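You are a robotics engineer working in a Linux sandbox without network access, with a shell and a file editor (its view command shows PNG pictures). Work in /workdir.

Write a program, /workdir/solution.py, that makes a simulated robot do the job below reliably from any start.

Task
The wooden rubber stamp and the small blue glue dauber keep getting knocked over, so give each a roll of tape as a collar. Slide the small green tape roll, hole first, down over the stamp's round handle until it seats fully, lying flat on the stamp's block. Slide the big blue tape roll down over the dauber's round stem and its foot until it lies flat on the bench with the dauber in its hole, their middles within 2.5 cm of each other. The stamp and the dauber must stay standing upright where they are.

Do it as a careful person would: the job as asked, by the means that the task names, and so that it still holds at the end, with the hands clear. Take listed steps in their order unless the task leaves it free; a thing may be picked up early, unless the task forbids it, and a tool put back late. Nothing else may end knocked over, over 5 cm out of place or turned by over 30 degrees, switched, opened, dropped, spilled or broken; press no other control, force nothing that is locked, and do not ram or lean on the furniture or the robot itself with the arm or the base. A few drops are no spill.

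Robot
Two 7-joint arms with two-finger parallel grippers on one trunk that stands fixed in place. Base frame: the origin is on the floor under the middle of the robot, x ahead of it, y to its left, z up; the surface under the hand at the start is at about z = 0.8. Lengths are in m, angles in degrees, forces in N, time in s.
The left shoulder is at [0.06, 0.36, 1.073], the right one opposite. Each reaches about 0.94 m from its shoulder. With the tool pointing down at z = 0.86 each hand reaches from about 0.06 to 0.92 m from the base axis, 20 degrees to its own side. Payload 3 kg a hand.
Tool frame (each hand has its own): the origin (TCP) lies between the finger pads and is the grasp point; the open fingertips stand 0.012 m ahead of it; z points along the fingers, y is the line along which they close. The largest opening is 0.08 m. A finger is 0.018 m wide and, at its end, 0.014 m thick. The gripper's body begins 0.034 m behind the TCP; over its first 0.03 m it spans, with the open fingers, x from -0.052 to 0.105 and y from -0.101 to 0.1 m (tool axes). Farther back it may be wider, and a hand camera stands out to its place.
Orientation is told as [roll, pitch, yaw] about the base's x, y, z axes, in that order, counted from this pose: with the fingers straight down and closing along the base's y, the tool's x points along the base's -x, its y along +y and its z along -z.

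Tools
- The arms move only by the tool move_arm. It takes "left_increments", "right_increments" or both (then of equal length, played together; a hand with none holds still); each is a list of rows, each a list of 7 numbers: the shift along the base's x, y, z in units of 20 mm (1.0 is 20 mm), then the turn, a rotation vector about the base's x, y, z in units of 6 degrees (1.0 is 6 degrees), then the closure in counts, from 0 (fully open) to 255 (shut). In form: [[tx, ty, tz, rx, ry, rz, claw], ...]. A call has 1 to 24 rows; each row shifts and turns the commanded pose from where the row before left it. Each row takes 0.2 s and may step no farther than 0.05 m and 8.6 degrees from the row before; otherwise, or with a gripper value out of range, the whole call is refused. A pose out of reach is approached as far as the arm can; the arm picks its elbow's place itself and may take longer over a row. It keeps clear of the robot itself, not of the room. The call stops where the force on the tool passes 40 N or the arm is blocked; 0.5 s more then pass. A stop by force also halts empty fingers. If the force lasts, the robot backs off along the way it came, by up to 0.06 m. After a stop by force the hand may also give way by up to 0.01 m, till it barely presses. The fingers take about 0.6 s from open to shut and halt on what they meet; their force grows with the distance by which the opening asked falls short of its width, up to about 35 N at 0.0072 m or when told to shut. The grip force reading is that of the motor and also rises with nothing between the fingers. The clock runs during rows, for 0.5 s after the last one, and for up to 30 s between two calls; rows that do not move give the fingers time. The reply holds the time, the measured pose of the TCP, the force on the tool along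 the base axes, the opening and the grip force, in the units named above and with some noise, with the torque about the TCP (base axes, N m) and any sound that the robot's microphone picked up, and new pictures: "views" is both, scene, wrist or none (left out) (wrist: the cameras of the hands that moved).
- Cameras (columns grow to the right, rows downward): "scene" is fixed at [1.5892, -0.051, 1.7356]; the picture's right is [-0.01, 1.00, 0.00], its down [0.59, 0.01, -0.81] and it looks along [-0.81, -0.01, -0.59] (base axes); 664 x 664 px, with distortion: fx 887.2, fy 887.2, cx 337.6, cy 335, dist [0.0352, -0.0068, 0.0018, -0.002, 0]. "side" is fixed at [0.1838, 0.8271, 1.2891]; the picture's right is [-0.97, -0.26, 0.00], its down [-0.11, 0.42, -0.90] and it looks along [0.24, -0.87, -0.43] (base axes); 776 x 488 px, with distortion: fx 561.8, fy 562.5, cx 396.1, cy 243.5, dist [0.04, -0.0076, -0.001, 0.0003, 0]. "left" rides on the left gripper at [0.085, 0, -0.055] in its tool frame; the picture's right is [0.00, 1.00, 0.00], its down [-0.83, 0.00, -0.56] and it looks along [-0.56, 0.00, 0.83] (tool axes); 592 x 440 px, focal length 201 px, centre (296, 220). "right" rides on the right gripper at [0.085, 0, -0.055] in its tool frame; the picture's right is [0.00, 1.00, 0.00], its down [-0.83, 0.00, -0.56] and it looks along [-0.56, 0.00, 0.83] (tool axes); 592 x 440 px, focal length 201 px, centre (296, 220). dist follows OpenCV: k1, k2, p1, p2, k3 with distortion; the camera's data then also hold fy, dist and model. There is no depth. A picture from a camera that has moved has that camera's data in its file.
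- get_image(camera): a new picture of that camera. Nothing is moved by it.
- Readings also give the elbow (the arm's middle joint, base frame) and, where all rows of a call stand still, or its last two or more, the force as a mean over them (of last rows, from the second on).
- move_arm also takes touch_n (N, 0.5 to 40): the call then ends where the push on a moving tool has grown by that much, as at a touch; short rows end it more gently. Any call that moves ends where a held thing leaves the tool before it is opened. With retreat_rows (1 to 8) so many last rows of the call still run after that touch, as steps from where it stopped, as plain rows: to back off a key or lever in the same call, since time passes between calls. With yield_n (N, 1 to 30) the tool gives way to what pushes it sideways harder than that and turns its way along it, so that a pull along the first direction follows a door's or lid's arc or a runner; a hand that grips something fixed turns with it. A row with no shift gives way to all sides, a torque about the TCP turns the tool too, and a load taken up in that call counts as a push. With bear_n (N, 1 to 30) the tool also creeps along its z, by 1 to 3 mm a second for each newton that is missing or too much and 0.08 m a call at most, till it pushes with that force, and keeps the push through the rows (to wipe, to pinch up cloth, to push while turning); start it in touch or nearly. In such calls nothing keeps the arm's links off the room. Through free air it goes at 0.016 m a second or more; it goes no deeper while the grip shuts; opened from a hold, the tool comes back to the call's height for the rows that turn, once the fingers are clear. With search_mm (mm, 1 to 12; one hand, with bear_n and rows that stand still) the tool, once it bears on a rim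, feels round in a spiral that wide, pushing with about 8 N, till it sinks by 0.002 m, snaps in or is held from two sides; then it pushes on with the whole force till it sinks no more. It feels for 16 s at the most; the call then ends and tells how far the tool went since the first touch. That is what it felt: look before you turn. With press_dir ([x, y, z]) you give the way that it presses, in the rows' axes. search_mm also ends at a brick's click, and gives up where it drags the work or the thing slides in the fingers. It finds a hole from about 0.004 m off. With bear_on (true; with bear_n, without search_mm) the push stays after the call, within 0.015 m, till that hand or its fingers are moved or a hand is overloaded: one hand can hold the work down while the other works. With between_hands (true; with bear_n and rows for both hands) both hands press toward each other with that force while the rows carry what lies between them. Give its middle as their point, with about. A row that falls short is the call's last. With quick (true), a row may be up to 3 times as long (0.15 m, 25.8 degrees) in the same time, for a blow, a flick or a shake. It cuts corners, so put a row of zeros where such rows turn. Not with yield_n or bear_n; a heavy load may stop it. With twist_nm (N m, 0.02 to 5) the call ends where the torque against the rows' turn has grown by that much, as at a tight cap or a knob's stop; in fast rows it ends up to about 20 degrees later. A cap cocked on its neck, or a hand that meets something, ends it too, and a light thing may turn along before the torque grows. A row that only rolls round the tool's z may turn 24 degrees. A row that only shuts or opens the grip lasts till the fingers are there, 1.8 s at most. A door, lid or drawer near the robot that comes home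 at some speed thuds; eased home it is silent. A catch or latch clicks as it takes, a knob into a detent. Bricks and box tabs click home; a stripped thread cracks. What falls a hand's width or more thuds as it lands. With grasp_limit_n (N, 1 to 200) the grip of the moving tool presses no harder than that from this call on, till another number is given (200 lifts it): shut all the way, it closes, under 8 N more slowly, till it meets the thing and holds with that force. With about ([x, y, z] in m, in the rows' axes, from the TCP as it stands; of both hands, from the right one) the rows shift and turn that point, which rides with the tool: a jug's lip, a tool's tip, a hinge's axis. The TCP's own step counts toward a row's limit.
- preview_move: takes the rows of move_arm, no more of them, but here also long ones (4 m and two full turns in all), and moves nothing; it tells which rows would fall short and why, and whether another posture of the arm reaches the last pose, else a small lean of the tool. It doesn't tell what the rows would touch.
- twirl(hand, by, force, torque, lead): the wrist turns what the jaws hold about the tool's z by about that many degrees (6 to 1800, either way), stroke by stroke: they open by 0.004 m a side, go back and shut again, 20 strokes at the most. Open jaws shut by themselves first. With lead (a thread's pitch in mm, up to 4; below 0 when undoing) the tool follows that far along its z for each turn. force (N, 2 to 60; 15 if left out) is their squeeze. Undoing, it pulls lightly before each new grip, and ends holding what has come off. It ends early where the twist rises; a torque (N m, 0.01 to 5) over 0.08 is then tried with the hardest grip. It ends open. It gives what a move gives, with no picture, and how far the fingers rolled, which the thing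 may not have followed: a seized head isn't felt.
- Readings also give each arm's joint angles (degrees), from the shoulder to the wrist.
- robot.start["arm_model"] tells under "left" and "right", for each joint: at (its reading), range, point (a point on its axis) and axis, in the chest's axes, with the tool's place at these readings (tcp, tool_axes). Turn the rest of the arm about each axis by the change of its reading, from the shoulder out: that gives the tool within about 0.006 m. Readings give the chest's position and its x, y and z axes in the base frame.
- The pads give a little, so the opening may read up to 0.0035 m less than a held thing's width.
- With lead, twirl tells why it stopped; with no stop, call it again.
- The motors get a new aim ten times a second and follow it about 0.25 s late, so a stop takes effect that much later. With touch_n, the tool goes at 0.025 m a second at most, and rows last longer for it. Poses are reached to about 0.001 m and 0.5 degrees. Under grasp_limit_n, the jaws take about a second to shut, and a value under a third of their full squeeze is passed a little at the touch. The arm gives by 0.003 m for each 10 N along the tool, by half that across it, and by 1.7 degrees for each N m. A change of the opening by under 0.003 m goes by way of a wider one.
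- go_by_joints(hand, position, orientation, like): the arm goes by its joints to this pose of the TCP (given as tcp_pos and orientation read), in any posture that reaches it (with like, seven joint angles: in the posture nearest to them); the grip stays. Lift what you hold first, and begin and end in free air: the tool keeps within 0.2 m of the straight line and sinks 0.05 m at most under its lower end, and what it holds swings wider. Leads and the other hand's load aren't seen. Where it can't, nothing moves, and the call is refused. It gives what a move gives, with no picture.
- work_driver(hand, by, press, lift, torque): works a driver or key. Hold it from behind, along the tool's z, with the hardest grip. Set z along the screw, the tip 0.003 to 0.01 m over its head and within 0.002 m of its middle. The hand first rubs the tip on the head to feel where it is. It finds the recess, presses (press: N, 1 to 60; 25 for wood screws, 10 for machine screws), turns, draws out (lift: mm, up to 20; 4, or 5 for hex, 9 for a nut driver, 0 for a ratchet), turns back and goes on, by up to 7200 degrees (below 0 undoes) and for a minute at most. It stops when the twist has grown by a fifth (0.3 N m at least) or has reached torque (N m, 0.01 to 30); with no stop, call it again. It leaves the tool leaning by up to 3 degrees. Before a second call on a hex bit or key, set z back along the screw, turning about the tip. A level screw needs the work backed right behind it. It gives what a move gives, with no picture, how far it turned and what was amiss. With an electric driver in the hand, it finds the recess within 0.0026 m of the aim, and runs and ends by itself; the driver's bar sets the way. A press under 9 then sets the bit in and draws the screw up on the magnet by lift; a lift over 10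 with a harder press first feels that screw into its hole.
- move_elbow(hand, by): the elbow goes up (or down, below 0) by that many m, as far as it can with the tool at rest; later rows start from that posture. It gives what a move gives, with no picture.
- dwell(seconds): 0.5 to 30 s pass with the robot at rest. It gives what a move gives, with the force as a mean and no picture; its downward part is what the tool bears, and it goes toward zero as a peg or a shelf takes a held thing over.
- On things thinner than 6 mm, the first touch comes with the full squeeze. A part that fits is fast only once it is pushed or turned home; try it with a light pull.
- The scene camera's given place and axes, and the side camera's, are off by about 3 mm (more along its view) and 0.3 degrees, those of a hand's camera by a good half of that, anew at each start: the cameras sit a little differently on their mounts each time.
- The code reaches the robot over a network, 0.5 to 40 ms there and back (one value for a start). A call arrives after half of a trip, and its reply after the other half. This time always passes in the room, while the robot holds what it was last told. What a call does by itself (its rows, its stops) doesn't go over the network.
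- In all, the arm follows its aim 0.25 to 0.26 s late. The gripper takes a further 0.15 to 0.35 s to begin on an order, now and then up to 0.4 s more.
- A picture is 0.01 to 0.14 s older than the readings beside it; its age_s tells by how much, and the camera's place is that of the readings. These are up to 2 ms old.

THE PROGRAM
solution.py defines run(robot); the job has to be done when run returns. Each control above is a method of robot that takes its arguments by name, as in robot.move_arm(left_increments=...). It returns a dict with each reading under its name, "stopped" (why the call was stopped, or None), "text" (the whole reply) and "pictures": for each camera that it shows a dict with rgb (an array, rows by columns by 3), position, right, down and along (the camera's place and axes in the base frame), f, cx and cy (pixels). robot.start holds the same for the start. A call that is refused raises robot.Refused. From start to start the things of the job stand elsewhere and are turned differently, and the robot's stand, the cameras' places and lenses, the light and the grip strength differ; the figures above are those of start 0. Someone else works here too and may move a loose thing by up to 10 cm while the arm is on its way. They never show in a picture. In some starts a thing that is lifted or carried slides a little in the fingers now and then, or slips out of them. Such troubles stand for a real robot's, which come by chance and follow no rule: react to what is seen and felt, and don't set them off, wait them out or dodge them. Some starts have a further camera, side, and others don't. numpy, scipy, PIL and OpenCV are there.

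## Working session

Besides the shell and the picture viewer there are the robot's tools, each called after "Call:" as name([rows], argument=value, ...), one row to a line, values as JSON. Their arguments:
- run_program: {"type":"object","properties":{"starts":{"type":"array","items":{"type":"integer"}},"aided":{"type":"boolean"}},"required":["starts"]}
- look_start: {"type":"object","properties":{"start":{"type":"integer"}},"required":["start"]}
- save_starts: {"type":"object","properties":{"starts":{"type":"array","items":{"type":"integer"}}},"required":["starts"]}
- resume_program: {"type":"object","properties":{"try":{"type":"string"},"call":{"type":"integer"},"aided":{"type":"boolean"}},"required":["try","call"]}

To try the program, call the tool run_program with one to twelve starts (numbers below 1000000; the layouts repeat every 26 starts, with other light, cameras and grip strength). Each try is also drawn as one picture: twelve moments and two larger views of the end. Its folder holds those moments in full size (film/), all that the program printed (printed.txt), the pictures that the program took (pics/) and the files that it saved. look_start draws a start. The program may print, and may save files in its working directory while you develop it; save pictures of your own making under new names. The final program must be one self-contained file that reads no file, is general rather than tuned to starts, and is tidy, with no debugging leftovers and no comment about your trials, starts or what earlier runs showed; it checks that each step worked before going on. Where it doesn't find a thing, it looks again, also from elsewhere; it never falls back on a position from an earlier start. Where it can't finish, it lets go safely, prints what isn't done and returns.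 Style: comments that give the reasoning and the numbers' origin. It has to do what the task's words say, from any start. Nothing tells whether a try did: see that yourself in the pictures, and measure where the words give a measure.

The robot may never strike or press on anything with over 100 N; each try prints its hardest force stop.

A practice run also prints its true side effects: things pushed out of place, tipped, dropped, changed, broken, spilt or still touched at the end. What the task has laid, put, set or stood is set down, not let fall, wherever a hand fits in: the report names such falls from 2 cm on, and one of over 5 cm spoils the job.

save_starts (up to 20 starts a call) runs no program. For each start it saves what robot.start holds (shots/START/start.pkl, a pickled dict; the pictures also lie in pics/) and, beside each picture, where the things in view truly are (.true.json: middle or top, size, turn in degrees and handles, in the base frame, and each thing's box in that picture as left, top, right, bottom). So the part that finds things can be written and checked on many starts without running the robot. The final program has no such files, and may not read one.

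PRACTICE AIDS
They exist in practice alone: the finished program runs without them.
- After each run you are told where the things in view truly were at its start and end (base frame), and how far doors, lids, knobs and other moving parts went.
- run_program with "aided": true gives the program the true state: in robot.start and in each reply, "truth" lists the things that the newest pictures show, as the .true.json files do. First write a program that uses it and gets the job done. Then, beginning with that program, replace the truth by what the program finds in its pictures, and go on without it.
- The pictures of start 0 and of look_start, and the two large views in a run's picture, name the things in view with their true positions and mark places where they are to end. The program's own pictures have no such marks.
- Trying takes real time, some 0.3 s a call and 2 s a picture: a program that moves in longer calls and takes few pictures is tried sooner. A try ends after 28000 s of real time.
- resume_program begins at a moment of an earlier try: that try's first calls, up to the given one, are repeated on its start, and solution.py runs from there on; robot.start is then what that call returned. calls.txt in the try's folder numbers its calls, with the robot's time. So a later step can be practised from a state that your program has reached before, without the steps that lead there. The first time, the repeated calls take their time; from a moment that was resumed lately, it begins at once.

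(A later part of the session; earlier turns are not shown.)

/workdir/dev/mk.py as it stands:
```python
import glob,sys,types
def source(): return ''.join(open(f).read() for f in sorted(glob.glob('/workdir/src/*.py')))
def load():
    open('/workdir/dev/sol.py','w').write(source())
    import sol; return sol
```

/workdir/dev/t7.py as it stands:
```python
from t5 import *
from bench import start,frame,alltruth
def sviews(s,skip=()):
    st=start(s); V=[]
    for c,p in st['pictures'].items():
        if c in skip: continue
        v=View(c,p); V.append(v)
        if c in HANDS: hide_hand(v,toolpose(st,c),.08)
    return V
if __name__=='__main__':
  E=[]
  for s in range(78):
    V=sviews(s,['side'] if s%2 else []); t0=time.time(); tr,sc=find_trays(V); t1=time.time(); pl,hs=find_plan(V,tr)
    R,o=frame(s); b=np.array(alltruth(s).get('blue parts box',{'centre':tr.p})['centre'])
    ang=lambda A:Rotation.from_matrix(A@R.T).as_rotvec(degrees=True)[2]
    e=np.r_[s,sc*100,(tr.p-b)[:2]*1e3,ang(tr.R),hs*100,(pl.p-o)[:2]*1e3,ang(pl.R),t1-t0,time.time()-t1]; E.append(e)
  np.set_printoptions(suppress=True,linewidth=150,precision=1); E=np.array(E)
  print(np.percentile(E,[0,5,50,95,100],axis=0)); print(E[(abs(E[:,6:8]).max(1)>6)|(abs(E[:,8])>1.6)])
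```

```bash
cd /workdir && cat src/e_job.py; cat dev/wrap.py dev/build.py
```

```text
# ---------------------------------------------------------------------------------------------
# The job
# ---------------------------------------------------------------------------------------------

TOUCH_N = 3                         # six times the force reading's noise
SURE = {GREEN: 0.4, BLUE: 0.4, STAMP: 0.55, DAUBER: 0.55}      # least score; see confirm


class Job:
    """The robot, what it knows of the bench, and the steps of the work."""

    def __init__(self, robot):
        self.robot, self.reading = robot, robot.start
        self.arms = {hand: Arm(hand, robot.start) for hand in HANDS}
        self.yaw = dict.fromkeys(HANDS, 0.0)                    # last asked for, not wrapped
        self.claw = dict.fromkeys(HANDS, 0)
        self.mount = {hand: np.zeros(3) for hand in HANDS}      # each camera's error, tool frame
        self.bench = None
        self.where = {}                                         # each thing's pose, as last seen
        self.grip = self.held = None                            # while a roll is in a hand

    # ----- moving

    def tool(self, hand):
        return Pose(self.reading[f"{hand}_tcp_pos"],
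                    turn("xyz", self.reading[f"{hand}_orientation"]) @ POINTING_DOWN)

    def stance(self, hand):
        return stance_of(self.tool(hand), self.yaw[hand])

    def joints(self, hand):
        return np.radians(self.reading[f"{hand}_joint angles"])

    def opening(self, hand):
        return self.reading[f"{hand}_opening"]

    def laden(self, hand):
        return self.grip is not None and self.grip.hand == hand

    def body(self, hand):
        balls = hand_balls(hand, self.opening(hand))
        return np.vstack([balls, roll_balls(self.grip.roll, self.held)]) if self.laden(hand) else balls

    def planner(self, hand, without=(), other_arm=True):
        obstacles = [rod(arm.shoulder - 0.4 * UP, arm.shoulder + 0.09 * UP, 0.11)
                     for arm in self.arms.values()]
        for thing, pose in self.where.items():
            if thing not in without and not (self.grip and thing is self.grip.roll):
                obstacles += solids_of(thing, pose)
        if other_arm:
            other = HANDS[hand == "left"]
            points = self.arms[other].forward(self.joints(other)[None])[0][0]
            obstacles += [rod(a, b, 0.11) for a, b in (
                points[[0, 3]], points[[3, 4]], self.tool(other)([0.015 * UP, -0.27 * UP]))]
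        return Planner(self.arms[hand], self.stance(hand), self.joints(hand), self.bench, obstacles)

    def send(self, hand, rows, **options):
        """Play rows of shifts and turns.  Gives None, or why the robot stopped."""
        for first in range(0, len(rows), 24):
            batch = [[*map(float, row), self.claw[hand]] for row in rows[first:first + 24]]
            try:
                self.reading = self.robot.move_arm(**{f"{hand}_increments": batch}, **options)
            except self.robot.Refused as refusal:
                raise Setback(f"a move was refused ({refusal})") from None
            if self.reading["stopped"]:
                return self.reading["stopped"]
        return None

    def move(self, hand, stances, step=0.04, **options):
        """Go through the stances in rows of at most step, easing in and out.  The rows count from
        the measured pose, so each move also takes out the error that the last one left."""
        way = np.vstack([self.stance(hand), stances])
        legs = np.diff(way, axis=0)
        along = np.r_[0, np.cumsum(np.maximum(norm(legs[:, :3]) / step,
                                              abs(legs[:, 3:]).sum(axis=1) / min(8, 400 * step)))]
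        s = np.linspace(0, 1, int(1.4 * along[-1]) + 2)
        s -= 0.4 * np.sin(2 * np.pi * s) / (2 * np.pi)
        way = np.stack([np.interp(s * along[-1], along, column) for column in way.T], -1)
        axes = tool_axes(way)
        turns = Rotation.from_matrix(axes[1:] @ axes[:-1].transpose(0, 2, 1)).as_rotvec(degrees=True)
        stopped = self.send(hand, np.hstack([np.diff(way[:, :3], axis=0) / 0.02, turns / 6]), **options)
        self.yaw[hand] = way[np.argmin(norm(way[:, :3] - self.tool(hand).p)) if stopped else -1, 3]
        return stopped

    def feel(self, hand, stances):
        """Move slowly and stop at a touch."""
        return self.move(hand, stances, step=0.005, touch_n=TOUCH_N)

    def set_jaws(self, hand, opening):
        self.claw[hand] = round(255 * (1 - min(opening, WIDE_OPEN) / WIDE_OPEN))
        self.send(hand, np.zeros((3, 6)))

    def travel(self, hand, goal):
        """Go to a stance by a planned way, and by feel wherever that way is narrow."""
        planner, body = self.planner(hand), self.body(hand)
        way, cost = planner.route(goal, body, self.laden(hand))
        if cost >= IMPOSSIBLE:
            raise Setback(f"the {hand} hand finds no clear way")
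        narrow = planner.rate(way[None], body)[1][0] < 0.012
        for slow, legs in itertools.groupby(range(1, len(way)), lambda i: narrow[i - 1:i + 1].any()):
            stances = way[list(legs)]
            stopped = self.feel(hand, stances) if slow else self.move(hand, stances)
            if stopped:
                raise Setback(f"the {hand} hand stopped on its way ({stopped})")
        if norm(self.tool(hand).p - goal[:3]) > 0.015:
            raise Setback(f"the {hand} hand fell short of its aim")

    def park(self, hand):
        """Take a hand out to its own side, clear of the bench and of the other arm's work."""
        yaw = 45 * OUTWARD[hand]
        goal = np.r_[self.arms[hand].shoulder + 0.36 * heading(yaw) + 0.03 * UP, yaw, 0, 0]
        if norm(self.tool(hand).p - goal[:3]) > 0.02:
            self.travel(hand, goal)

    def rise(self, hand):
        """Lift a hand straight up till it, and what it holds, is higher than the pegs."""
        missing = BENCH_Z + 0.125 - self.tool(hand).p[2]
        if missing > 0.01:
            self.move(hand, [shifted(self.stance(hand), missing * UP)], 0.005, touch_n=3 * TOUCH_N)

    # ----- looking

    def view(self, camera, picture=None):
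        view = View(camera, picture or self.robot.get_image(camera=camera)["pictures"][camera])
        if camera in HANDS:
            hide_hand(view, self.tool(camera), self.opening(camera))
            view.origin += self.tool(camera).R @ self.mount[camera]
        return view

    def views(self):
        return [self.view(camera) for camera in self.robot.start["pictures"]]

    def survey(self):
        """Find the bench, and whichever things the first pictures show."""
        views = [self.view(*entry) for entry in self.robot.start["pictures"].items()]
        trays, _ = find_trays(views)
        self.bench = Bench(find_plan(views, trays)[0], trays)
        for thing in SURE:
            self.spot(thing, views, standing(thing))

    def spot(self, thing, views, attitudes):
        pose, score = find(views, thing, self.bench, attitudes)
        if score >= SURE[thing]:
            self.where[thing] = pose
        return score >= SURE[thing]

    def look_at(self, place):
        """Bring a hand's camera over a place, with the place in the middle of its picture, and
        tell which hand it is."""
        options = []
        for hand in HANDS:
            stances = []
            for yaw, lean, far in itertools.product(self.arms[hand].yaws(place, 30), (0, 20, 45),
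                                                    (0.2, 0.27, 0.36)):
                stance = np.r_[place, yaw, 0, lean]
                aim = np.array([0.085, 0, -0.055]) + far * np.array([-0.56, 0, 0.83])
                stances.append((shifted(stance, -tool_axes(stance) @ aim), far))
            costs = self.planner(hand, other_arm=False).rate_visits(
                [(stance, stance) for stance, _ in stances], self.body(hand))
            options += [(cost + 20 * far, hand, stance) for cost, (stance, far) in zip(costs, stances)]
        cost, hand, stance = min(options, key=lambda option: option[0])
        if cost >= IMPOSSIBLE:
            return None
        self.park(HANDS[hand == "left"])
        self.travel(hand, stance)
        return hand

    def locate(self, thing):
        """Look for a thing with all cameras, and from one place after another until it shows."""
        places = [self.bench.plan([x, y, 0]) for x in (-0.28, 0.03) for y in (0.15, 0.45, 0.75, -0.1)]
        if thing in self.where:
            last = self.where.pop(thing).p * [1, 1, 0] + BENCH_Z * UP
            places = [last] + sorted(places, key=lambda place: norm(place - last))
        for place in [None] + places:
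            if place is not None and not self.look_at(place):
                continue
            views = self.views()
            if (self.spot(thing, views, standing(thing))
                    or thing.hole and self.spot(thing, views, tumbled(thing))):
                return
        raise Setback(f"the {thing.name} is nowhere to be seen")

    def measure(self, thing, view):
        """Take a thing's exact pose from a close view; gives how far it is from where it was."""
        before = self.where[thing]
        pose, score = confirm(view, thing, before, 0.015)
        if score > 0.7:
            self.where[thing] = pose
        elif not self.spot(thing, [view], standing(thing) + [(before.R, before(thing.middle)[2])]):
            self.lost = thing
            raise Setback(f"the {thing.name} is not where it was seen")
        return norm(self.where[thing](thing.middle) - before(thing.middle))

    def calibrate(self, hand, roll):
        """A roll that lies flat on the bench shows by how much the hand's camera errs in height.
        The error sideways cancels, as the same camera measures the held roll and the peg."""
        pose = self.where[roll]
        error = UP * (BENCH_Z - pose.p[2])
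        if pose.tilt < 3 and norm(error) < 0.009:
            self.mount[hand] += error @ self.tool(hand).R
            self.where[roll] = Pose(pose.p + error)
        else:
            R = upright_on(pose.R[:, 2])
            self.where[roll] = Pose(pose(roll.middle) - R @ roll.middle, R)

    def check_hold(self):
        """Measure how the roll now sits in the fingers.  Gives the view, with the roll left out."""
        hand, roll = self.grip.hand, self.grip.roll
        view, tool = self.view(hand), self.tool(hand)
        pose, score = confirm(view, roll, tool * self.held, 0.015)
        if self.opening(hand) < 0.5 * self.grip.width or score < SURE[roll]:
            self.where[roll] = tool * self.held
            self.grip, self.lost = None, roll
            raise Setback(f"the {roll.name} is no longer in the fingers")
        self.held = tool.inverse() * pose
        view.hide(pose(turned_part((roll.radius + 0.002, 0), (roll.radius + 0.002, roll.height))))
        return view

    # ----- the steps

    def best_collar_way(self, grip, held, peg, planner, yaws):
        ways = [collar_way(grip.roll, held, peg, self.where[peg], yaw) for yaw in yaws]
        costs = planner.rate_visits(ways, hand_balls(grip.hand, grip.width + 0.006))
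        return ways[np.argmin(costs)], costs.min()

    def choose_grip(self, roll, peg):
        """The hand, grip and yaw with the most room, both at the roll and later at the peg."""
        options = []
        for grip in grips_for(roll):
            arm = self.arms[grip.hand]
            yaws = arm.yaws(self.where[roll].p, 15)
            costs = self.planner(grip.hand, [roll], other_arm=False).rate_visits(
                [grip.pick_way(self.where[roll], yaw) for yaw in yaws],
                hand_balls(grip.hand, grip.opening))
            if costs.min() < IMPOSSIBLE:
                _, later = self.best_collar_way(
                    grip, grip.held(), peg, self.planner(grip.hand, [roll, peg], other_arm=False),
                    arm.yaws(self.where[peg].p, 6))
                options.append((grip.cost + costs.min() + later, grip, yaws[np.argmin(costs)]))
        cost, grip, yaw = min(options, key=lambda option: option[0], default=(IMPOSSIBLE, 0, 0))
        if cost >= IMPOSSIBLE:
            raise Setback(f"no hand has room to take the {roll.name} to the {peg.name}")
        return grip, yaw

    def pick(self, roll, peg):
        grip, yaw = self.choose_grip(roll, peg)
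        hand = grip.hand
        self.park(HANDS[hand == "left"])
        self.set_jaws(hand, grip.opening)
        self.travel(hand, grip.pick_way(self.where[roll], yaw)[0])
        moved = self.measure(roll, self.view(hand))
        self.calibrate(hand, roll)
        if moved > 0.02:
            raise Setback(f"the {roll.name} lies {100 * moved:.0f} cm from where it was seen")
        # Down in two stages, the first of which ends with the fingertips just above the roll;
        # after each, the roll has to be where it was.
        for height in (0.025, 0.0):
            touched = self.feel(hand, [shifted(grip.stance(self.where[roll], yaw), height * UP)])
            moved = self.measure(roll, self.view(hand))
            self.calibrate(hand, roll)
            if moved > 0.004:
                raise Setback(f"the {roll.name} has moved under the hand")
            if touched and norm(self.tool(hand).p - grip.stance(self.where[roll], yaw)[:3]) > 0.004:
                raise Setback(f"the hand met something on its way down to the {roll.name}")
        self.set_jaws(hand, 0)
        if abs(self.opening(hand) - grip.width) > 0.007:
            width = self.opening(hand)
            self.set_jaws(hand, grip.opening)
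            raise Setback(f"the fingers shut to {1000 * width:.0f} mm, which is not the {roll.name}")
        self.grip, self.held = grip, self.tool(hand).inverse() * self.where[roll]
        self.move(hand, [shifted(self.stance(hand), 0.08 * UP)], step=0.015)
        self.check_hold()

    def put_on(self, peg):
        grip, hand, roll = self.grip, self.grip.hand, self.grip.roll
        way, cost = self.best_collar_way(grip, self.held, peg, self.planner(hand, [peg]),
                                         self.arms[hand].yaws(self.where[peg].p, 3))
        if cost >= IMPOSSIBLE:
            raise Setback(f"the hand has no room over the {peg.name}")
        yaw = way[0, 3]
        self.travel(hand, way[0])
        moved = self.measure(peg, self.check_hold())
        if moved > 0.02:
            raise Setback(f"the {peg.name} stands {100 * moved:.0f} cm from where it was seen")

        def over_seat(height):
            return shifted(collar_way(roll, self.held, peg, self.where[peg], yaw)[-1], height * UP)
        top = peg.height - seat_of(peg)
        touched = None
        for height in (top + 0.02, top + 0.005, top - 0.003, top - 0.01, 0.012, -0.004):
            touched = self.feel(hand, [over_seat(height)])
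            if touched:
                break
            if height > top:
                self.check_hold()
        self.check_hold()
        self.where[roll] = self.tool(hand) * self.held
        short = self.where[roll].p[2] - BENCH_Z - seat_of(peg)
        if short > 0.015:
            raise Setback(f"the {roll.name} stopped {1000 * short:.0f} mm above its seat")
        self.let_go()

    def let_go(self):
        """Open by 4 mm a side, which doesn't reach the peg, and leave straight upward."""
        hand, self.grip = self.grip.hand, None
        self.set_jaws(hand, self.opening(hand) + 0.009)
        self.rise(hand)

    def is_collared(self, roll, peg, view):
        """Whether a close view shows the roll flat on its seat with the peg upright in its hole."""
        pose, score = confirm(view, roll, self.where[roll], 0.015)
        if score < SURE[roll]:
            self.lost = roll
            return False
        self.where[roll] = pose
        peg_score, stands, _ = match(view, peg, self.where[peg], 0.012)
        return (peg_score > 0.35 and norm((pose.p - stands.p)[:2]) < min(0.022, roll.hole)
                and pose.tilt < 5 and abs(pose.p[2] - BENCH_Z - seat_of(peg)) < 0.007)

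    def collar(self, roll, peg):
        self.lost = None
        for _ in range(8):
            try:
                for thing in (roll, peg):
                    if thing not in self.where or thing is self.lost:
                        self.locate(thing)
                self.lost = None
                if not self.grip:
                    self.pick(roll, peg)
                hand = self.grip.hand
                self.put_on(peg)
                if self.is_collared(roll, peg, self.view(hand)):
                    return True
                raise Setback(f"the {roll.name} does not lie as it should")
            except Setback as setback:
                print(f"Setback: {setback}.")
                for hand in HANDS:
                    self.rise(hand)
        return False


def run(robot):
    job = Job(robot)
    job.survey()
    for roll, peg in ((GREEN, STAMP), (BLUE, DAUBER)):
        done = job.collar(roll, peg)
        print(f"{'Done' if done else 'NOT DONE'}: the {roll.name} around the {peg.name}.")
    for hand in HANDS:
        job.park(hand)


# ===== practice wrapper =====
import pickle as _pk, time as _tm, traceback as _tb
_run=run; _LOG=[]; _PICS=[]
def _f(x):
    if isinstance(x,Pose): return 'P%s/t%.0f'%(np.round(x.p,4).tolist(),x.tilt)
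    if isinstance(x,Thing): return x.name.split()[0]
    if isinstance(x,View): return 'V'+x.camera+str(getattr(x,'n',''))
    if isinstance(x,Grip): return f'Grip({x.hand},{x.lean},{x.side})'
    if isinstance(x,np.ndarray): return str(np.round(x if x.ndim==1 else x.reshape(-1,x.shape[-1])[-1],4 if x.shape[-1]==3 else 3).tolist())
    if isinstance(x,(list,tuple)): return '('+','.join(_f(y) for y in x)+')' if len(x)<5 else '[%d]'%len(x)
    if isinstance(x,(float,np.floating)): return '%.4g'%x
    if isinstance(x,(Job,Planner,Bench,dict)): return ''
    return str(x)[:90]
def _trace(owner,name,extra=None):
    f=getattr(owner,name,None)
    if f is None: return
    def g(*a,**k):
        t0=_tm.process_time(); r='EXC'
        try: r=f(*a,**k); return r
        except Exception as e: r='EXC '+str(e); raise
        finally: _LOG.append(f"{_J[0].reading['t'] if _J else 0:6.1f} {name} {' '.join(_f(x) for x in a)} -> {_f(r)} {extra(*a) if extra else ''}"+(f" [{_tm.process_time()-t0:.1f}s]" if _tm.process_time()-t0>1 else ''))
    setattr(owner,name,g)
_J=[]
_oi=Job.__init__
def _init(s,r): _oi(s,r); _J[:]=[s]
Job.__init__=_init
_ov=Job.view
def _view(s,c,p=None):
    p=p or s.robot.get_image(camera=c)['pictures'][c]; v=_ov(s,c,p); v.n=len(_PICS)
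    _PICS.append((f"t{s.reading['t']}",c,p,{**{k:x for k,x in s.reading.items() if k!='pictures'},'mount':{h:m.copy() for h,m in s.mount.items()}})); return v
Job.view=_view
_trace(Job,'move',lambda s,h,st,*a:f"err{np.round((s.tool(h).p-np.array(st)[-1][:3])*1e3,1).tolist()} F{s.reading[h+'_force']} o{s.opening(h)} {[v for k,v in s.reading.items() if 'sound' in k or 'heard' in k] or ''}")
_trace(Job,'set_jaws',lambda s,h,o:f"o{s.opening(h)} {s.reading[h+'_grip_force']}N F{s.reading[h+'_force']}")
_trace(Job,'measure',lambda s,t,*a:_f(s.where.get(t)))
_trace(Job,'spot',lambda s,t,*a:_f(s.where.get(t)))
_trace(Job,'check_hold',lambda s,*a:_f(s.held)+' '+(_f(s.tool(s.grip.hand)*s.held) if s.grip else ''))
_trace(Job,'is_collared',lambda s,r,*a:_f(s.where.get(r)))
for _n in ('choose_grip','look_at','locate','put_down','register'): _trace(Job,_n)
_trace(Planner,'route')
def run(robot):
    try: _main(robot) if '_main' in globals() else _run(robot)
    except Exception: print(_tb.format_exc()[-900:]); raise
    finally:
        open('log.txt','w').write('\n'.join(_LOG)+'\n'); _pk.dump(_PICS[:60],open('pics.pkl','wb'))
from mk import *
s=source()
if 'final' not in sys.argv:
    s+=open('/workdir/dev/wrap.py').read()
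    for f in sys.argv[1:]: s+=open(f).read()
open('/workdir/solution.py','w').write(s); compile(s,'solution.py','exec'); print(len(source().splitlines()),'lines')
```

View /workdir/start0/pics/000_side.png

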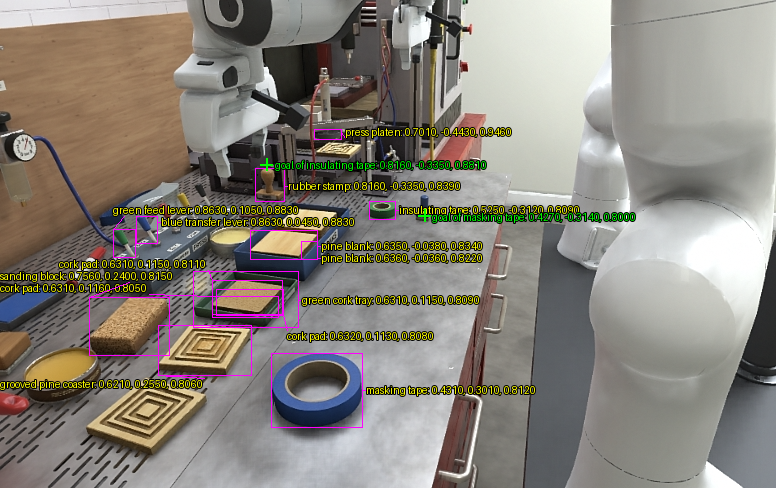

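```bash
cd /workdir && cat runs/008_start1/log.txt | cut -c1-220; ls runs/008_start1; cat dev/t11.py dev/mk.py dev/z9.py dev/showp.py
```

```text
   0.0 spot  green (Vscene0,Vright1,Vleft2,Vside3) (([0.0, 0.0, 1.0],0.8095)) -> True P[0.4419, -0.2361, 0.8052]/t1
   0.0 spot  blue (Vscene0,Vright1,Vleft2,Vside3) (([0.0, 0.0, 1.0],0.8125)) -> True P[0.4521, 0.0757, 0.804]/t0
   0.0 spot  rubber (Vscene0,Vright1,Vleft2,Vside3) [6] -> True P[0.5144, -0.3813, 0.8002]/t0 [3.4s]
   0.0 spot  glue (Vscene0,Vright1,Vleft2,Vside3) [6] -> True P[0.3598, -0.2798, 0.8001]/t0 [1.8s]
   0.0 choose_grip  green rubber -> (Grip(right,35,0),32.96)  [1.4s]
   0.0 route  [0.314, 0.615, 1.103, 45.0, 0.0, 0.0] [0.0, 0.0, -0.215, 0.048] False -> ([0.314, 0.615, 1.103, 45.0, 0.0, 0.0],1.696) 
  14.1 move  left [0.314, 0.615, 1.103, 45.0, 0.0, 0.0] -> None err[1.5, 0.6, -0.6] F[0.3, 0.1, 0.3] o0.0799 
  15.2 set_jaws  right 0.08 -> None o0.08 0.0N F[-0.2, 0.3, 0.0]
  15.2 route  [0.444, -0.234, 0.904, 36.36, -1.245, 35.223] [0.0, 0.0, -0.215, 0.048] False -> ([0.444, -0.234, 0.904, 36.36, -1.245, 35.223],0.7311) 
  18.4 move  right [0.444, -0.234, 0.904, 36.36, -1.245, 35.223] -> None err[-0.2, 1.7, 1.9] F[-0.4, 0.4, 0.8] o0.08 
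  18.4 measure  green Vright4 -> 0.007009 P[0.4411, -0.2339, 0.7985]/t1
  22.6 move  right ([0.443, -0.233, 0.844, 32.961, 0.0, 35.0]) -> None err[0.0, -1.7, -1.8] F[0.4, -0.1, 0.0] o0.08 
  22.6 measure  green Vright5 -> 0.0004906 P[0.4407, -0.234, 0.8002]/t0
  24.5 move  right ([0.443, -0.233, 0.819, 32.961, 0.0, 35.0]) -> None err[0.6, 0.3, -0.3] F[-0.3, 0.1, 0.5] o0.08 
  24.5 measure  green Vright6 -> 0.0002466 P[0.4406, -0.2342, 0.7998]/t0
  26.6 set_jaws  right 0 -> None o0.0608 31.8N F[0.1, 0.6, 0.1]
  28.7 move  right ([0.443, -0.232, 0.899, 33.1, 0.0, 35.1]) -> None err[0.5, 0.0, 1.9] F[0.8, -0.2, 0.2] o0.0608 
  28.7 check_hold  -> Vright7 P[-0.0086, -0.002, 0.0173]/t145 P[0.4424, -0.2357, 0.8815]/t0
  28.7 route  [0.527, -0.309, 0.917, 78.306, 0.182, 35.192] [-0.012, -0.021, 0.003, 0.012] True -> ([0.527, -0.309, 0.917, 78.306, 0.182, 35.192],0.3828) 
  31.6 move  right [0.527, -0.309, 0.917, 78.306, 0.182, 35.192] -> None err[-0.8, 1.3, -2.2] F[0.0, 0.0, 0.3] o0.0608 
  31.6 check_hold  -> Vright8 P[-0.0087, -0.0019, 0.0171]/t145 P[0.528, -0.3103, 0.8961]/t1
  31.6 measure  rubber Vright8 -> 0.001803 P[0.516, -0.3808, 0.801]/t0
  36.4 move  right ([0.515, -0.378, 0.918, 78.306, 0.83, 35.359]) -> None err[-0.6, -1.6, 0.7] F[-0.2, 0.5, -0.5] o0.0608 
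  36.4 check_hold  -> Vright9 P[-0.0089, -0.0019, 0.0172]/t145 P[0.5153, -0.3821, 0.8995]/t1
  37.9 move  right ([0.515, -0.378, 0.903, 78.306, 0.471, 35.117]) -> None err[0.8, -1.1, -0.2] F[-0.3, 0.5, -1.0] o0.0608 
  37.9 check_hold  -> Vright10 P[-0.0087, -0.0019, 0.017]/t145 P[0.5167, -0.3818, 0.884]/t0
  39.1 move  right ([0.515, -0.378, 0.895, 78.306, 0.641, 35.125]) -> None err[-0.5, -0.1, -0.6] F[-0.2, 0.3, 0.0] o0.0608 
  40.0 move  right ([0.515, -0.378, 0.888, 78.306, 0.641, 35.125]) -> None err[-0.2, 0.9, 0.1] F[0.1, 0.2, -0.1] o0.0608 
  42.9 move  right ([0.515, -0.378, 0.848, 78.306, 0.641, 35.125]) -> None err[-0.5, 0.7, -0.2] F[-0.4, 0.6, 0.1] o0.0608 
  44.4 move  right ([0.515, -0.378, 0.832, 78.306, 0.641, 35.125]) -> stopped in row 5 (right hand): the force on the tool changed by as much as was asked; the  err[1.2, 0.5, 3.6] F[1.1, -0.2, 1.2] o0.0608 
  44.4 check_hold  -> EXC the green tape roll is no longer in the fingers P[-0.0087, -0.0019, 0.017]/t145 
  50.5 move  right ([0.516, -0.377, 0.925, 78.355, 0.491, 35.101]) 0.005 -> None err[-0.9, -1.8, 0.6] F[-0.3, 0.1, -0.8] o0.0608 
  50.5 spot  green (Vscene12,Vright13,Vleft14,Vside15) (([0.0, 0.0, 1.0],0.8095)) -> False None
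  50.5 spot  green (Vscene12,Vright13,Vleft14,Vside15) [25] -> True P[0.5162, -0.3822, 0.9062]/t0 [2.0s]
  50.5 locate  green -> None  [2.4s]
  50.5 choose_grip  green rubber -> (Grip(right,45,0),87.2)  [1.3s]
  55.7 set_jaws  right 0.08 -> None o0.08 0.1N F[0.6, 0.3, 0.0]
  55.7 route  [0.516, -0.379, 1.004, 85.151, 0.041, 44.844] [0.0, 0.0, -0.215, 0.048] False -> ([0.516, -0.379, 1.004, 85.151, 0.041, 44.844],4.958) 
  57.9 move  right [0.515, -0.379, 0.953, 78.498, 0.553, 35.878] -> None err[-0.2, 0.7, -0.3] F[0.0, 0.0, -0.3] o0.08 
  59.2 move  right [0.516, -0.379, 1.004, 85.151, 0.041, 44.844] -> None err[1.1, -0.8, -0.2] F[0.5, -0.1, -0.1] o0.08 
  59.2 spot  green (Vright16) (([0.0, 0.0, 1.0],0.8095),([-0.0006, 0.0028, 1.0],0.9157)) -> True P[0.511, -0.3851, 0.8126]/t13
  59.2 measure  green Vright16 -> 0.09387 P[0.511, -0.3851, 0.8126]/t13
  59.2 choose_grip  green rubber -> (Grip(right,55,0),131.8) 
  61.2 set_jaws  right 0.08 -> None o0.08 0.0N F[0.2, 0.0, 0.9]
  61.2 route  [0.511, -0.379, 0.909, 131.381, 12.773, 58.745] [0.0, 0.0, -0.215, 0.048] False -> ([0.511, -0.379, 0.909, 131.381, 12.773, 58.745],0.7222) 
  64.4 move  right [0.511, -0.379, 0.909, 131.381, 12.773, 58.745] -> None err[-1.8, -0.4, 0.5] F[-0.1, -1.0, -0.7] o0.08 
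  64.4 measure  green Vright17 -> 0.003265 P[0.5114, -0.3833, 0.8155]/t1
  68.0 move  right ([0.509, -0.38, 0.858, 131.802, -0.096, 56.333]) -> None err[1.7, 0.7, -0.0] F[-0.2, -0.1, 0.5] o0.08 
  68.0 measure  green Vright18 -> 0.0009564 P[0.5111, -0.3827, 0.8164]/t1
  69.9 move  right ([0.509, -0.38, 0.834, 131.807, 0.481, 53.623]) -> None err[-1.6, -0.6, 0.7] F[0.2, 0.3, 0.0] o0.08 
  69.9 spot  green (Vright19) (([0.0, 0.0, 1.0],0.8095),([-0.0223, 0.0123, 0.9997],0.8259)) -> True P[0.5111, -0.3825, 0.8164]/t2
  69.9 measure  green Vright19 -> 0.0001643 P[0.5111, -0.3825, 0.8164]/t2
  72.0 set_jaws  right 0 -> None o0.0598 31.5N F[-0.4, 0.0, -0.1]
  74.1 move  right ([0.507, -0.381, 0.914, 131.737, 0.415, 53.602]) -> None err[-0.4, 0.8, -0.4] F[-0.6, 1.2, -0.5] o0.0598 
  74.1 check_hold  -> Vright20 P[-0.012, -0.0019, 0.0137]/t126 P[0.5108, -0.3822, 0.8961]/t0
  74.1 route  [0.473, -0.319, 0.917, 123.382, 0.28, 53.602] [0.008, -0.009, 0.024, 0.012] True -> ([0.473, -0.319, 0.917, 123.382, 0.28, 53.602],1.957) 
  75.8 move  right [0.473, -0.319, 0.917, 123.382, 0.28, 53.602] -> None err[-1.3, -1.1, -1.4] F[0.4, 0.7, 0.0] o0.0598 
  75.8 check_hold  -> Vright21 P[-0.012, -0.002, 0.0137]/t126 P[0.4756, -0.3227, 0.8976]/t0
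  75.8 measure  rubber Vright21 -> 0.001919 P[0.5143, -0.3798, 0.8007]/t0
  80.4 move  right ([0.511, -0.377, 0.917, 123.382, 0.257, 53.878]) -> None err[3.0, 0.9, 2.1] F[0.7, 0.4, -0.8] o0.0598 
  80.4 check_hold  -> Vright22 P[-0.0118, -0.002, 0.0139]/t127 P[0.5175, -0.3791, 0.9009]/t1
  81.9 move  right ([0.511, -0.377, 0.902, 123.382, 0.783, 53.431]) -> None err[-0.4, 0.5, -1.4] F[-0.1, -0.3, -0.6] o0.0598 
  81.9 check_hold  -> Vright23 P[-0.012, -0.0018, 0.0137]/t126 P[0.5137, -0.3791, 0.8823]/t0
  82.9 move  right ([0.511, -0.377, 0.893, 123.382, 0.572, 53.802]) -> None err[-0.4, 0.8, 0.9] F[-0.6, -0.3, 0.1] o0.0598 
  84.0 move  right ([0.511, -0.377, 0.886, 123.382, 0.572, 53.802]) -> None err[-0.4, 0.4, -1.2] F[0.5, -0.3, -0.4] o0.0598 
  86.7 move  right ([0.511, -0.377, 0.847, 123.382, 0.572, 53.802]) -> None err[0.0, -0.8, 0.1] F[0.2, 0.0, 0.1] o0.0598 
  88.3 move  right ([0.511, -0.377, 0.831, 123.382, 0.572, 53.802]) -> stopped in row 5 (right hand): the force on the tool changed by as much as was asked; the  err[1.8, -0.6, 3.6] F[0.3, 0.5, -0.5] o0.0598 
  88.3 check_hold  -> Vright24 P[-0.0079, -0.0026, 0.007]/t118 P[0.5153, -0.3775, 0.824]/t11
  90.0 set_jaws  right 0.0688 -> None o0.0687 0.1N F[0.5, 0.4, -0.3]
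  96.2 move  right ([0.513, -0.378, 0.925, 123.628, 1.004, 53.812]) 0.005 -> None err[-1.5, 0.7, 0.4] F[-0.5, -0.5, 0.4] o0.0687 
  96.2 is_collared  green rubber Vright25 -> True P[0.5157, -0.3805, 0.8159]/t2
  96.2 choose_grip  blue glue -> (Grip(left,0,-1),-5.948)  [2.0s]
  96.2 route  [0.314, -0.614, 1.103, -45.0, 0.0, 0.0] [0.0, 0.0, -0.215, 0.048] False -> ([0.314, -0.614, 1.103, -45.0, 0.0, 0.0],1.075) 
 107.4 move  right [0.314, -0.614, 1.103, -45.0, 0.0, 0.0] -> None err[0.8, 1.4, -0.1] F[-0.4, -0.3, 0.3] o0.0687 
 109.1 set_jaws  left 0.042 -> None o0.042 0.0N F[-0.3, 0.2, 0.3]
 109.1 route  [0.457, 0.122, 0.906, -6.285, -0.052, 0.195] [0.0, 0.0, -0.215, 0.048] False -> ([0.457, 0.122, 0.906, -6.285, -0.052, 0.195],1.448) 
 113.9 move  left [0.457, 0.122, 0.906, -6.285, -0.052, 0.195] -> None err[-0.3, -0.6, -0.4] F[0.0, 0.0, 0.7] o0.042 
 113.9 measure  blue Vleft26 -> 0.004007 P[0.4517, 0.0765, 0.8001]/t0
 117.8 move  left ([0.457, 0.123, 0.848, -5.948, 0.0, 0.0]) -> None err[1.2, 0.6, -0.4] F[-0.2, -0.5, 0.3] o0.042 
 117.8 measure  blue Vleft27 -> 0.0004515 P[0.4517, 0.0769, 0.8]/t0
 119.8 move  left ([0.457, 0.124, 0.822, -5.948, 0.0, 0.0]) -> None err[-0.7, 1.9, -0.1] F[-0.7, 0.1, 0.0] o0.042 
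 119.8 measure  blue Vleft28 -> 0.0006606 P[0.4519, 0.0771, 0.8005]/t0
 121.3 set_jaws  left 0 -> None o0.0184 31.9N F[-0.6, 0.1, 0.3]
 123.4 move  left ([0.456, 0.125, 0.903, -6.199, 0.1, -0.4]) -> None err[-1.4, -1.5, 0.3] F[-1.2, 0.6, -1.7] o0.0184 
 123.4 check_hold  -> Vleft29 P[-0.0009, -0.0475, 0.0227]/t180 P[0.4509, 0.0766, 0.88]/t0
 123.4 route  [0.432, -0.197, 0.895, 19.114, 0.358, -0.336] [-0.041, -0.065, 0.01, 0.014] True -> ([0.432, -0.197, 0.895, 19.114, 0.358, -0.336],0.8654) 
 127.0 move  left [0.432, -0.197, 0.895, 19.114, 0.358, -0.336] -> None err[0.9, 1.3, -0.8] F[0.2, -0.2, -1.4] o0.0184 
 127.0 check_hold  -> Vleft30 P[-0.0007, -0.0479, 0.0226]/t179 P[0.4488, -0.2409, 0.8714]/t0
 127.0 measure  glue Vleft30 -> 0.003399 P[0.3611, -0.283, 0.8001]/t0
 133.6 move  left ([0.342, -0.232, 0.895, 19.114, 0.366, -0.343]) -> None err[0.3, -1.0, -0.0] F[0.0, 0.7, -1.6] o0.0184 
 133.6 check_hold  -> Vleft31 P[-0.0009, -0.0482, 0.0227]/t179 P[0.3595, -0.2775, 0.872]/t0
 135.2 move  left ([0.342, -0.231, 0.88, 19.114, 0.378, -0.384]) -> None err[-0.2, -0.2, 0.2] F[-0.3, 0.1, -1.4] o0.0184 
 135.2 check_hold  -> Vleft32 P[-0.001, -0.0478, 0.0229]/t180 P[0.3587, -0.2761, 0.857]/t0
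 136.3 move  left ([0.342, -0.232, 0.872, 19.114, 0.321, -0.321]) -> None err[0.0, 1.2, 0.3] F[-0.2, 0.2, -1.4] o0.0184 
 137.4 move  left ([0.342, -0.232, 0.865, 19.114, 0.321, -0.321]) -> None err[-0.3, -1.4, -0.1] F[0.9, -0.6, -1.1] o0.0184 
 139.8 move  left ([0.342, -0.232, 0.835, 19.114, 0.321, -0.321]) -> None err[0.5, 1.6, 0.7] F[-0.2, 0.8, -0.7] o0.0184 
 141.4 move  left ([0.342, -0.232, 0.819, 19.114, 0.321, -0.321]) -> stopped in row 5 (left hand): the force on the tool changed by as much as was asked; the c err[0.7, 0.8, 3.6] F[-0.3, -0.1, 0.9] o0.0184 
 141.4 check_hold  -> Vleft33 P[-0.0009, -0.048, 0.0227]/t179 P[0.3594, -0.2758, 0.7999]/t0
 142.9 set_jaws  left 0.0274 -> None o0.0277 0.0N F[-0.4, 0.0, 0.3]
 149.7 move  left ([0.343, -0.231, 0.925, 19.202, 0.3, -0.4]) 0.005 -> None err[-0.7, -0.4, -0.3] F[0.1, 0.0, -0.2] o0.0277 
 149.7 is_collared  blue glue Vleft34 -> True P[0.3598, -0.2765, 0.7996]/t0
 149.7 route  [0.314, 0.615, 1.103, 45.0, 0.0, 0.0] [0.0, 0.0, -0.215, 0.048] False -> ([0.314, 0.615, 1.103, 45.0, 0.0, 0.0],2.33) 
 157.5 move  left [0.314, 0.615, 1.103, 45.0, 0.0, 0.0] -> None err[0.4, -2.0, 0.2] F[0.2, 0.2, -0.3] o0.0277 
calls.txt
film
film.png
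log.txt
pics
pics.pkl
printed.txt
solution.py
from t7 import *
from multiprocessing import Pool
def one(s):
    st=start(s); T=alltruth(s); R,o=frame(s); tr,_=find_trays(sviews(s)); B=Bench(Pose(o,R),tr)
    T.setdefault('blue glue dauber',dict(centre=[.4,.1,.826],yaw=90))
    P={th:Pose(np.array(T[n]['centre'])-th.middle,turn('z',0 if th.hole else T[n]['yaw'])) for n,th in NM.items()}
    A={h:Arm(h,st) for h in HANDS}; out=f'{s}'
    ped=[rod(a.shoulder-.4*UP,a.shoulder+.09*UP,.11) for a in A.values()]
    for roll,peg in ((GREEN,STAMP),(BLUE,DAUBER)):
        L=[];t0=time.time()
        for g in grips_for(roll):
            h=g.hand; mk=lambda ex:Planner(A[h],stance_of(toolpose(st,h),0),np.radians(st[h+'_joint angles']),B,ped+sum((solids_of(t,P[t]) for t in P if t not in ex),[]))
            r=[]
            for pl,ys,f,b in ((mk([roll]),A[h].yaws(P[roll].p,15),lambda y:g.pick_way(P[roll],y),hand_balls(h,g.opening)),(mk([roll,peg]),A[h].yaws(P[peg].p,7.5),lambda y:collar_way(roll,g.held(),peg,P[peg],y),hand_balls(h,g.width+.008))):
                W=np.array([f(y) for y in ys]); c=pl.rate_visits(W,b); i=c.argmin()
                q=A[h].follow(pl.joints,np.linspace(pl.stance,W[i:i+1,0],14,axis=1))[0][:,-1]
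                r.append((round(c[i],1),round(ys[i]),round(pl.rate(W[i:i+1],b,q)[1].min()*1e3)))
            L.append((round(r[0][0]+r[1][0]+g.cost,1),h[0],g.lean,g.side,*r))
        out+=' | '+str(sorted(L)[0]).replace('np.float64','')
        P[GREEN]=Pose(P[STAMP].p+UP*BLOCK_TOP)
    return out+f' {time.time()-t0:.1f}s'
if __name__=='__main__':
    cv2.setNumThreads(1)
    for o in Pool(2).map(one,eval(sys.argv[1])): print(o)
import glob,sys,types
def source(): return ''.join(open(f).read() for f in sorted(glob.glob('/workdir/src/*.py')))
def load():
    open('/workdir/dev/sol.py','w').write(source())
    import sol; return sol
from t12 import *
for s in eval(sys.argv[1]):
    st=start(s); T=alltruth(s); R,o=frame(s); tr,_=find_trays(sviews(s)); B=Bench(Pose(o,R),tr)
    Sp=Pose(np.array(T['rubber stamp']['centre'])-STAMP.middle); h='right'
    A=Arm(h,st); q0=np.radians(st[h+'_joint angles']); s0=stance_of(toolpose(st,h),0)
    for lean in eval(sys.argv[2]):
        g=Grip(GREEN,h,lean,0); ys=A.yaws(Sp.p,3); hs=np.r_[.08,.07,.06,.05,np.arange(.044,-.001,-.004)]
        W=np.array([[shifted(collar_way(GREEN,g.held(),STAMP,Sp,y)[-1],UP*z) for z in hs] for y in ys])
        q=A.follow(q0,np.linspace(s0,W[:,0],14,axis=1))[0][:,-1]; path,miss=A.follow(q,W)
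        C,r=A.balls(path,hand_balls(h,.063)); D=np.array([x.distance(C)-r for x in B.clutter]); out=''
        for k in (6,8,10,12,16):
            E=D[:,:,:k].min(2); cl=E.min((0,2)); cl[miss.max(1)>.002]=-1; i=cl.argmax(); j=E[:,i].min(1).argmin()
            out+=f' | {hs[k-1]*1e3:.0f}: y{ys[i]:.0f} {ON[j]}-{BN[E[j,i].argmin()]} {cl[i]*1e3:.0f}'
        print(s,lean,out)
import sys,pickle,cv2,numpy as np
from mont import fit
def sheet(ims,cols,w,h,name,labels=None):
    T=[]
    for i,im in enumerate(ims):
        t=fit(im,w,h)
        if labels: cv2.putText(t,str(labels[i]),(4,16),0,.55,(255,255,0),1,cv2.LINE_AA)
        T.append(t)
    while len(T)%cols: T.append(np.zeros_like(T[0]))
    cv2.imwrite(name,np.vstack([np.hstack(T[i:i+cols]) for i in range(0,len(T),cols)])[...,::-1],[1,92])
if __name__=='__main__':
    P=pickle.load(open(sys.argv[1],'rb'))
    print([(i,p[0],p[1]) for i,p in enumerate(P)])
    idx=eval(sys.argv[2])
    sheet([P[i][2]['rgb'] for i in idx],3,592,440,'/workdir/dev/s.jpg',[f'{i} {P[i][0]}' for i in idx])
```

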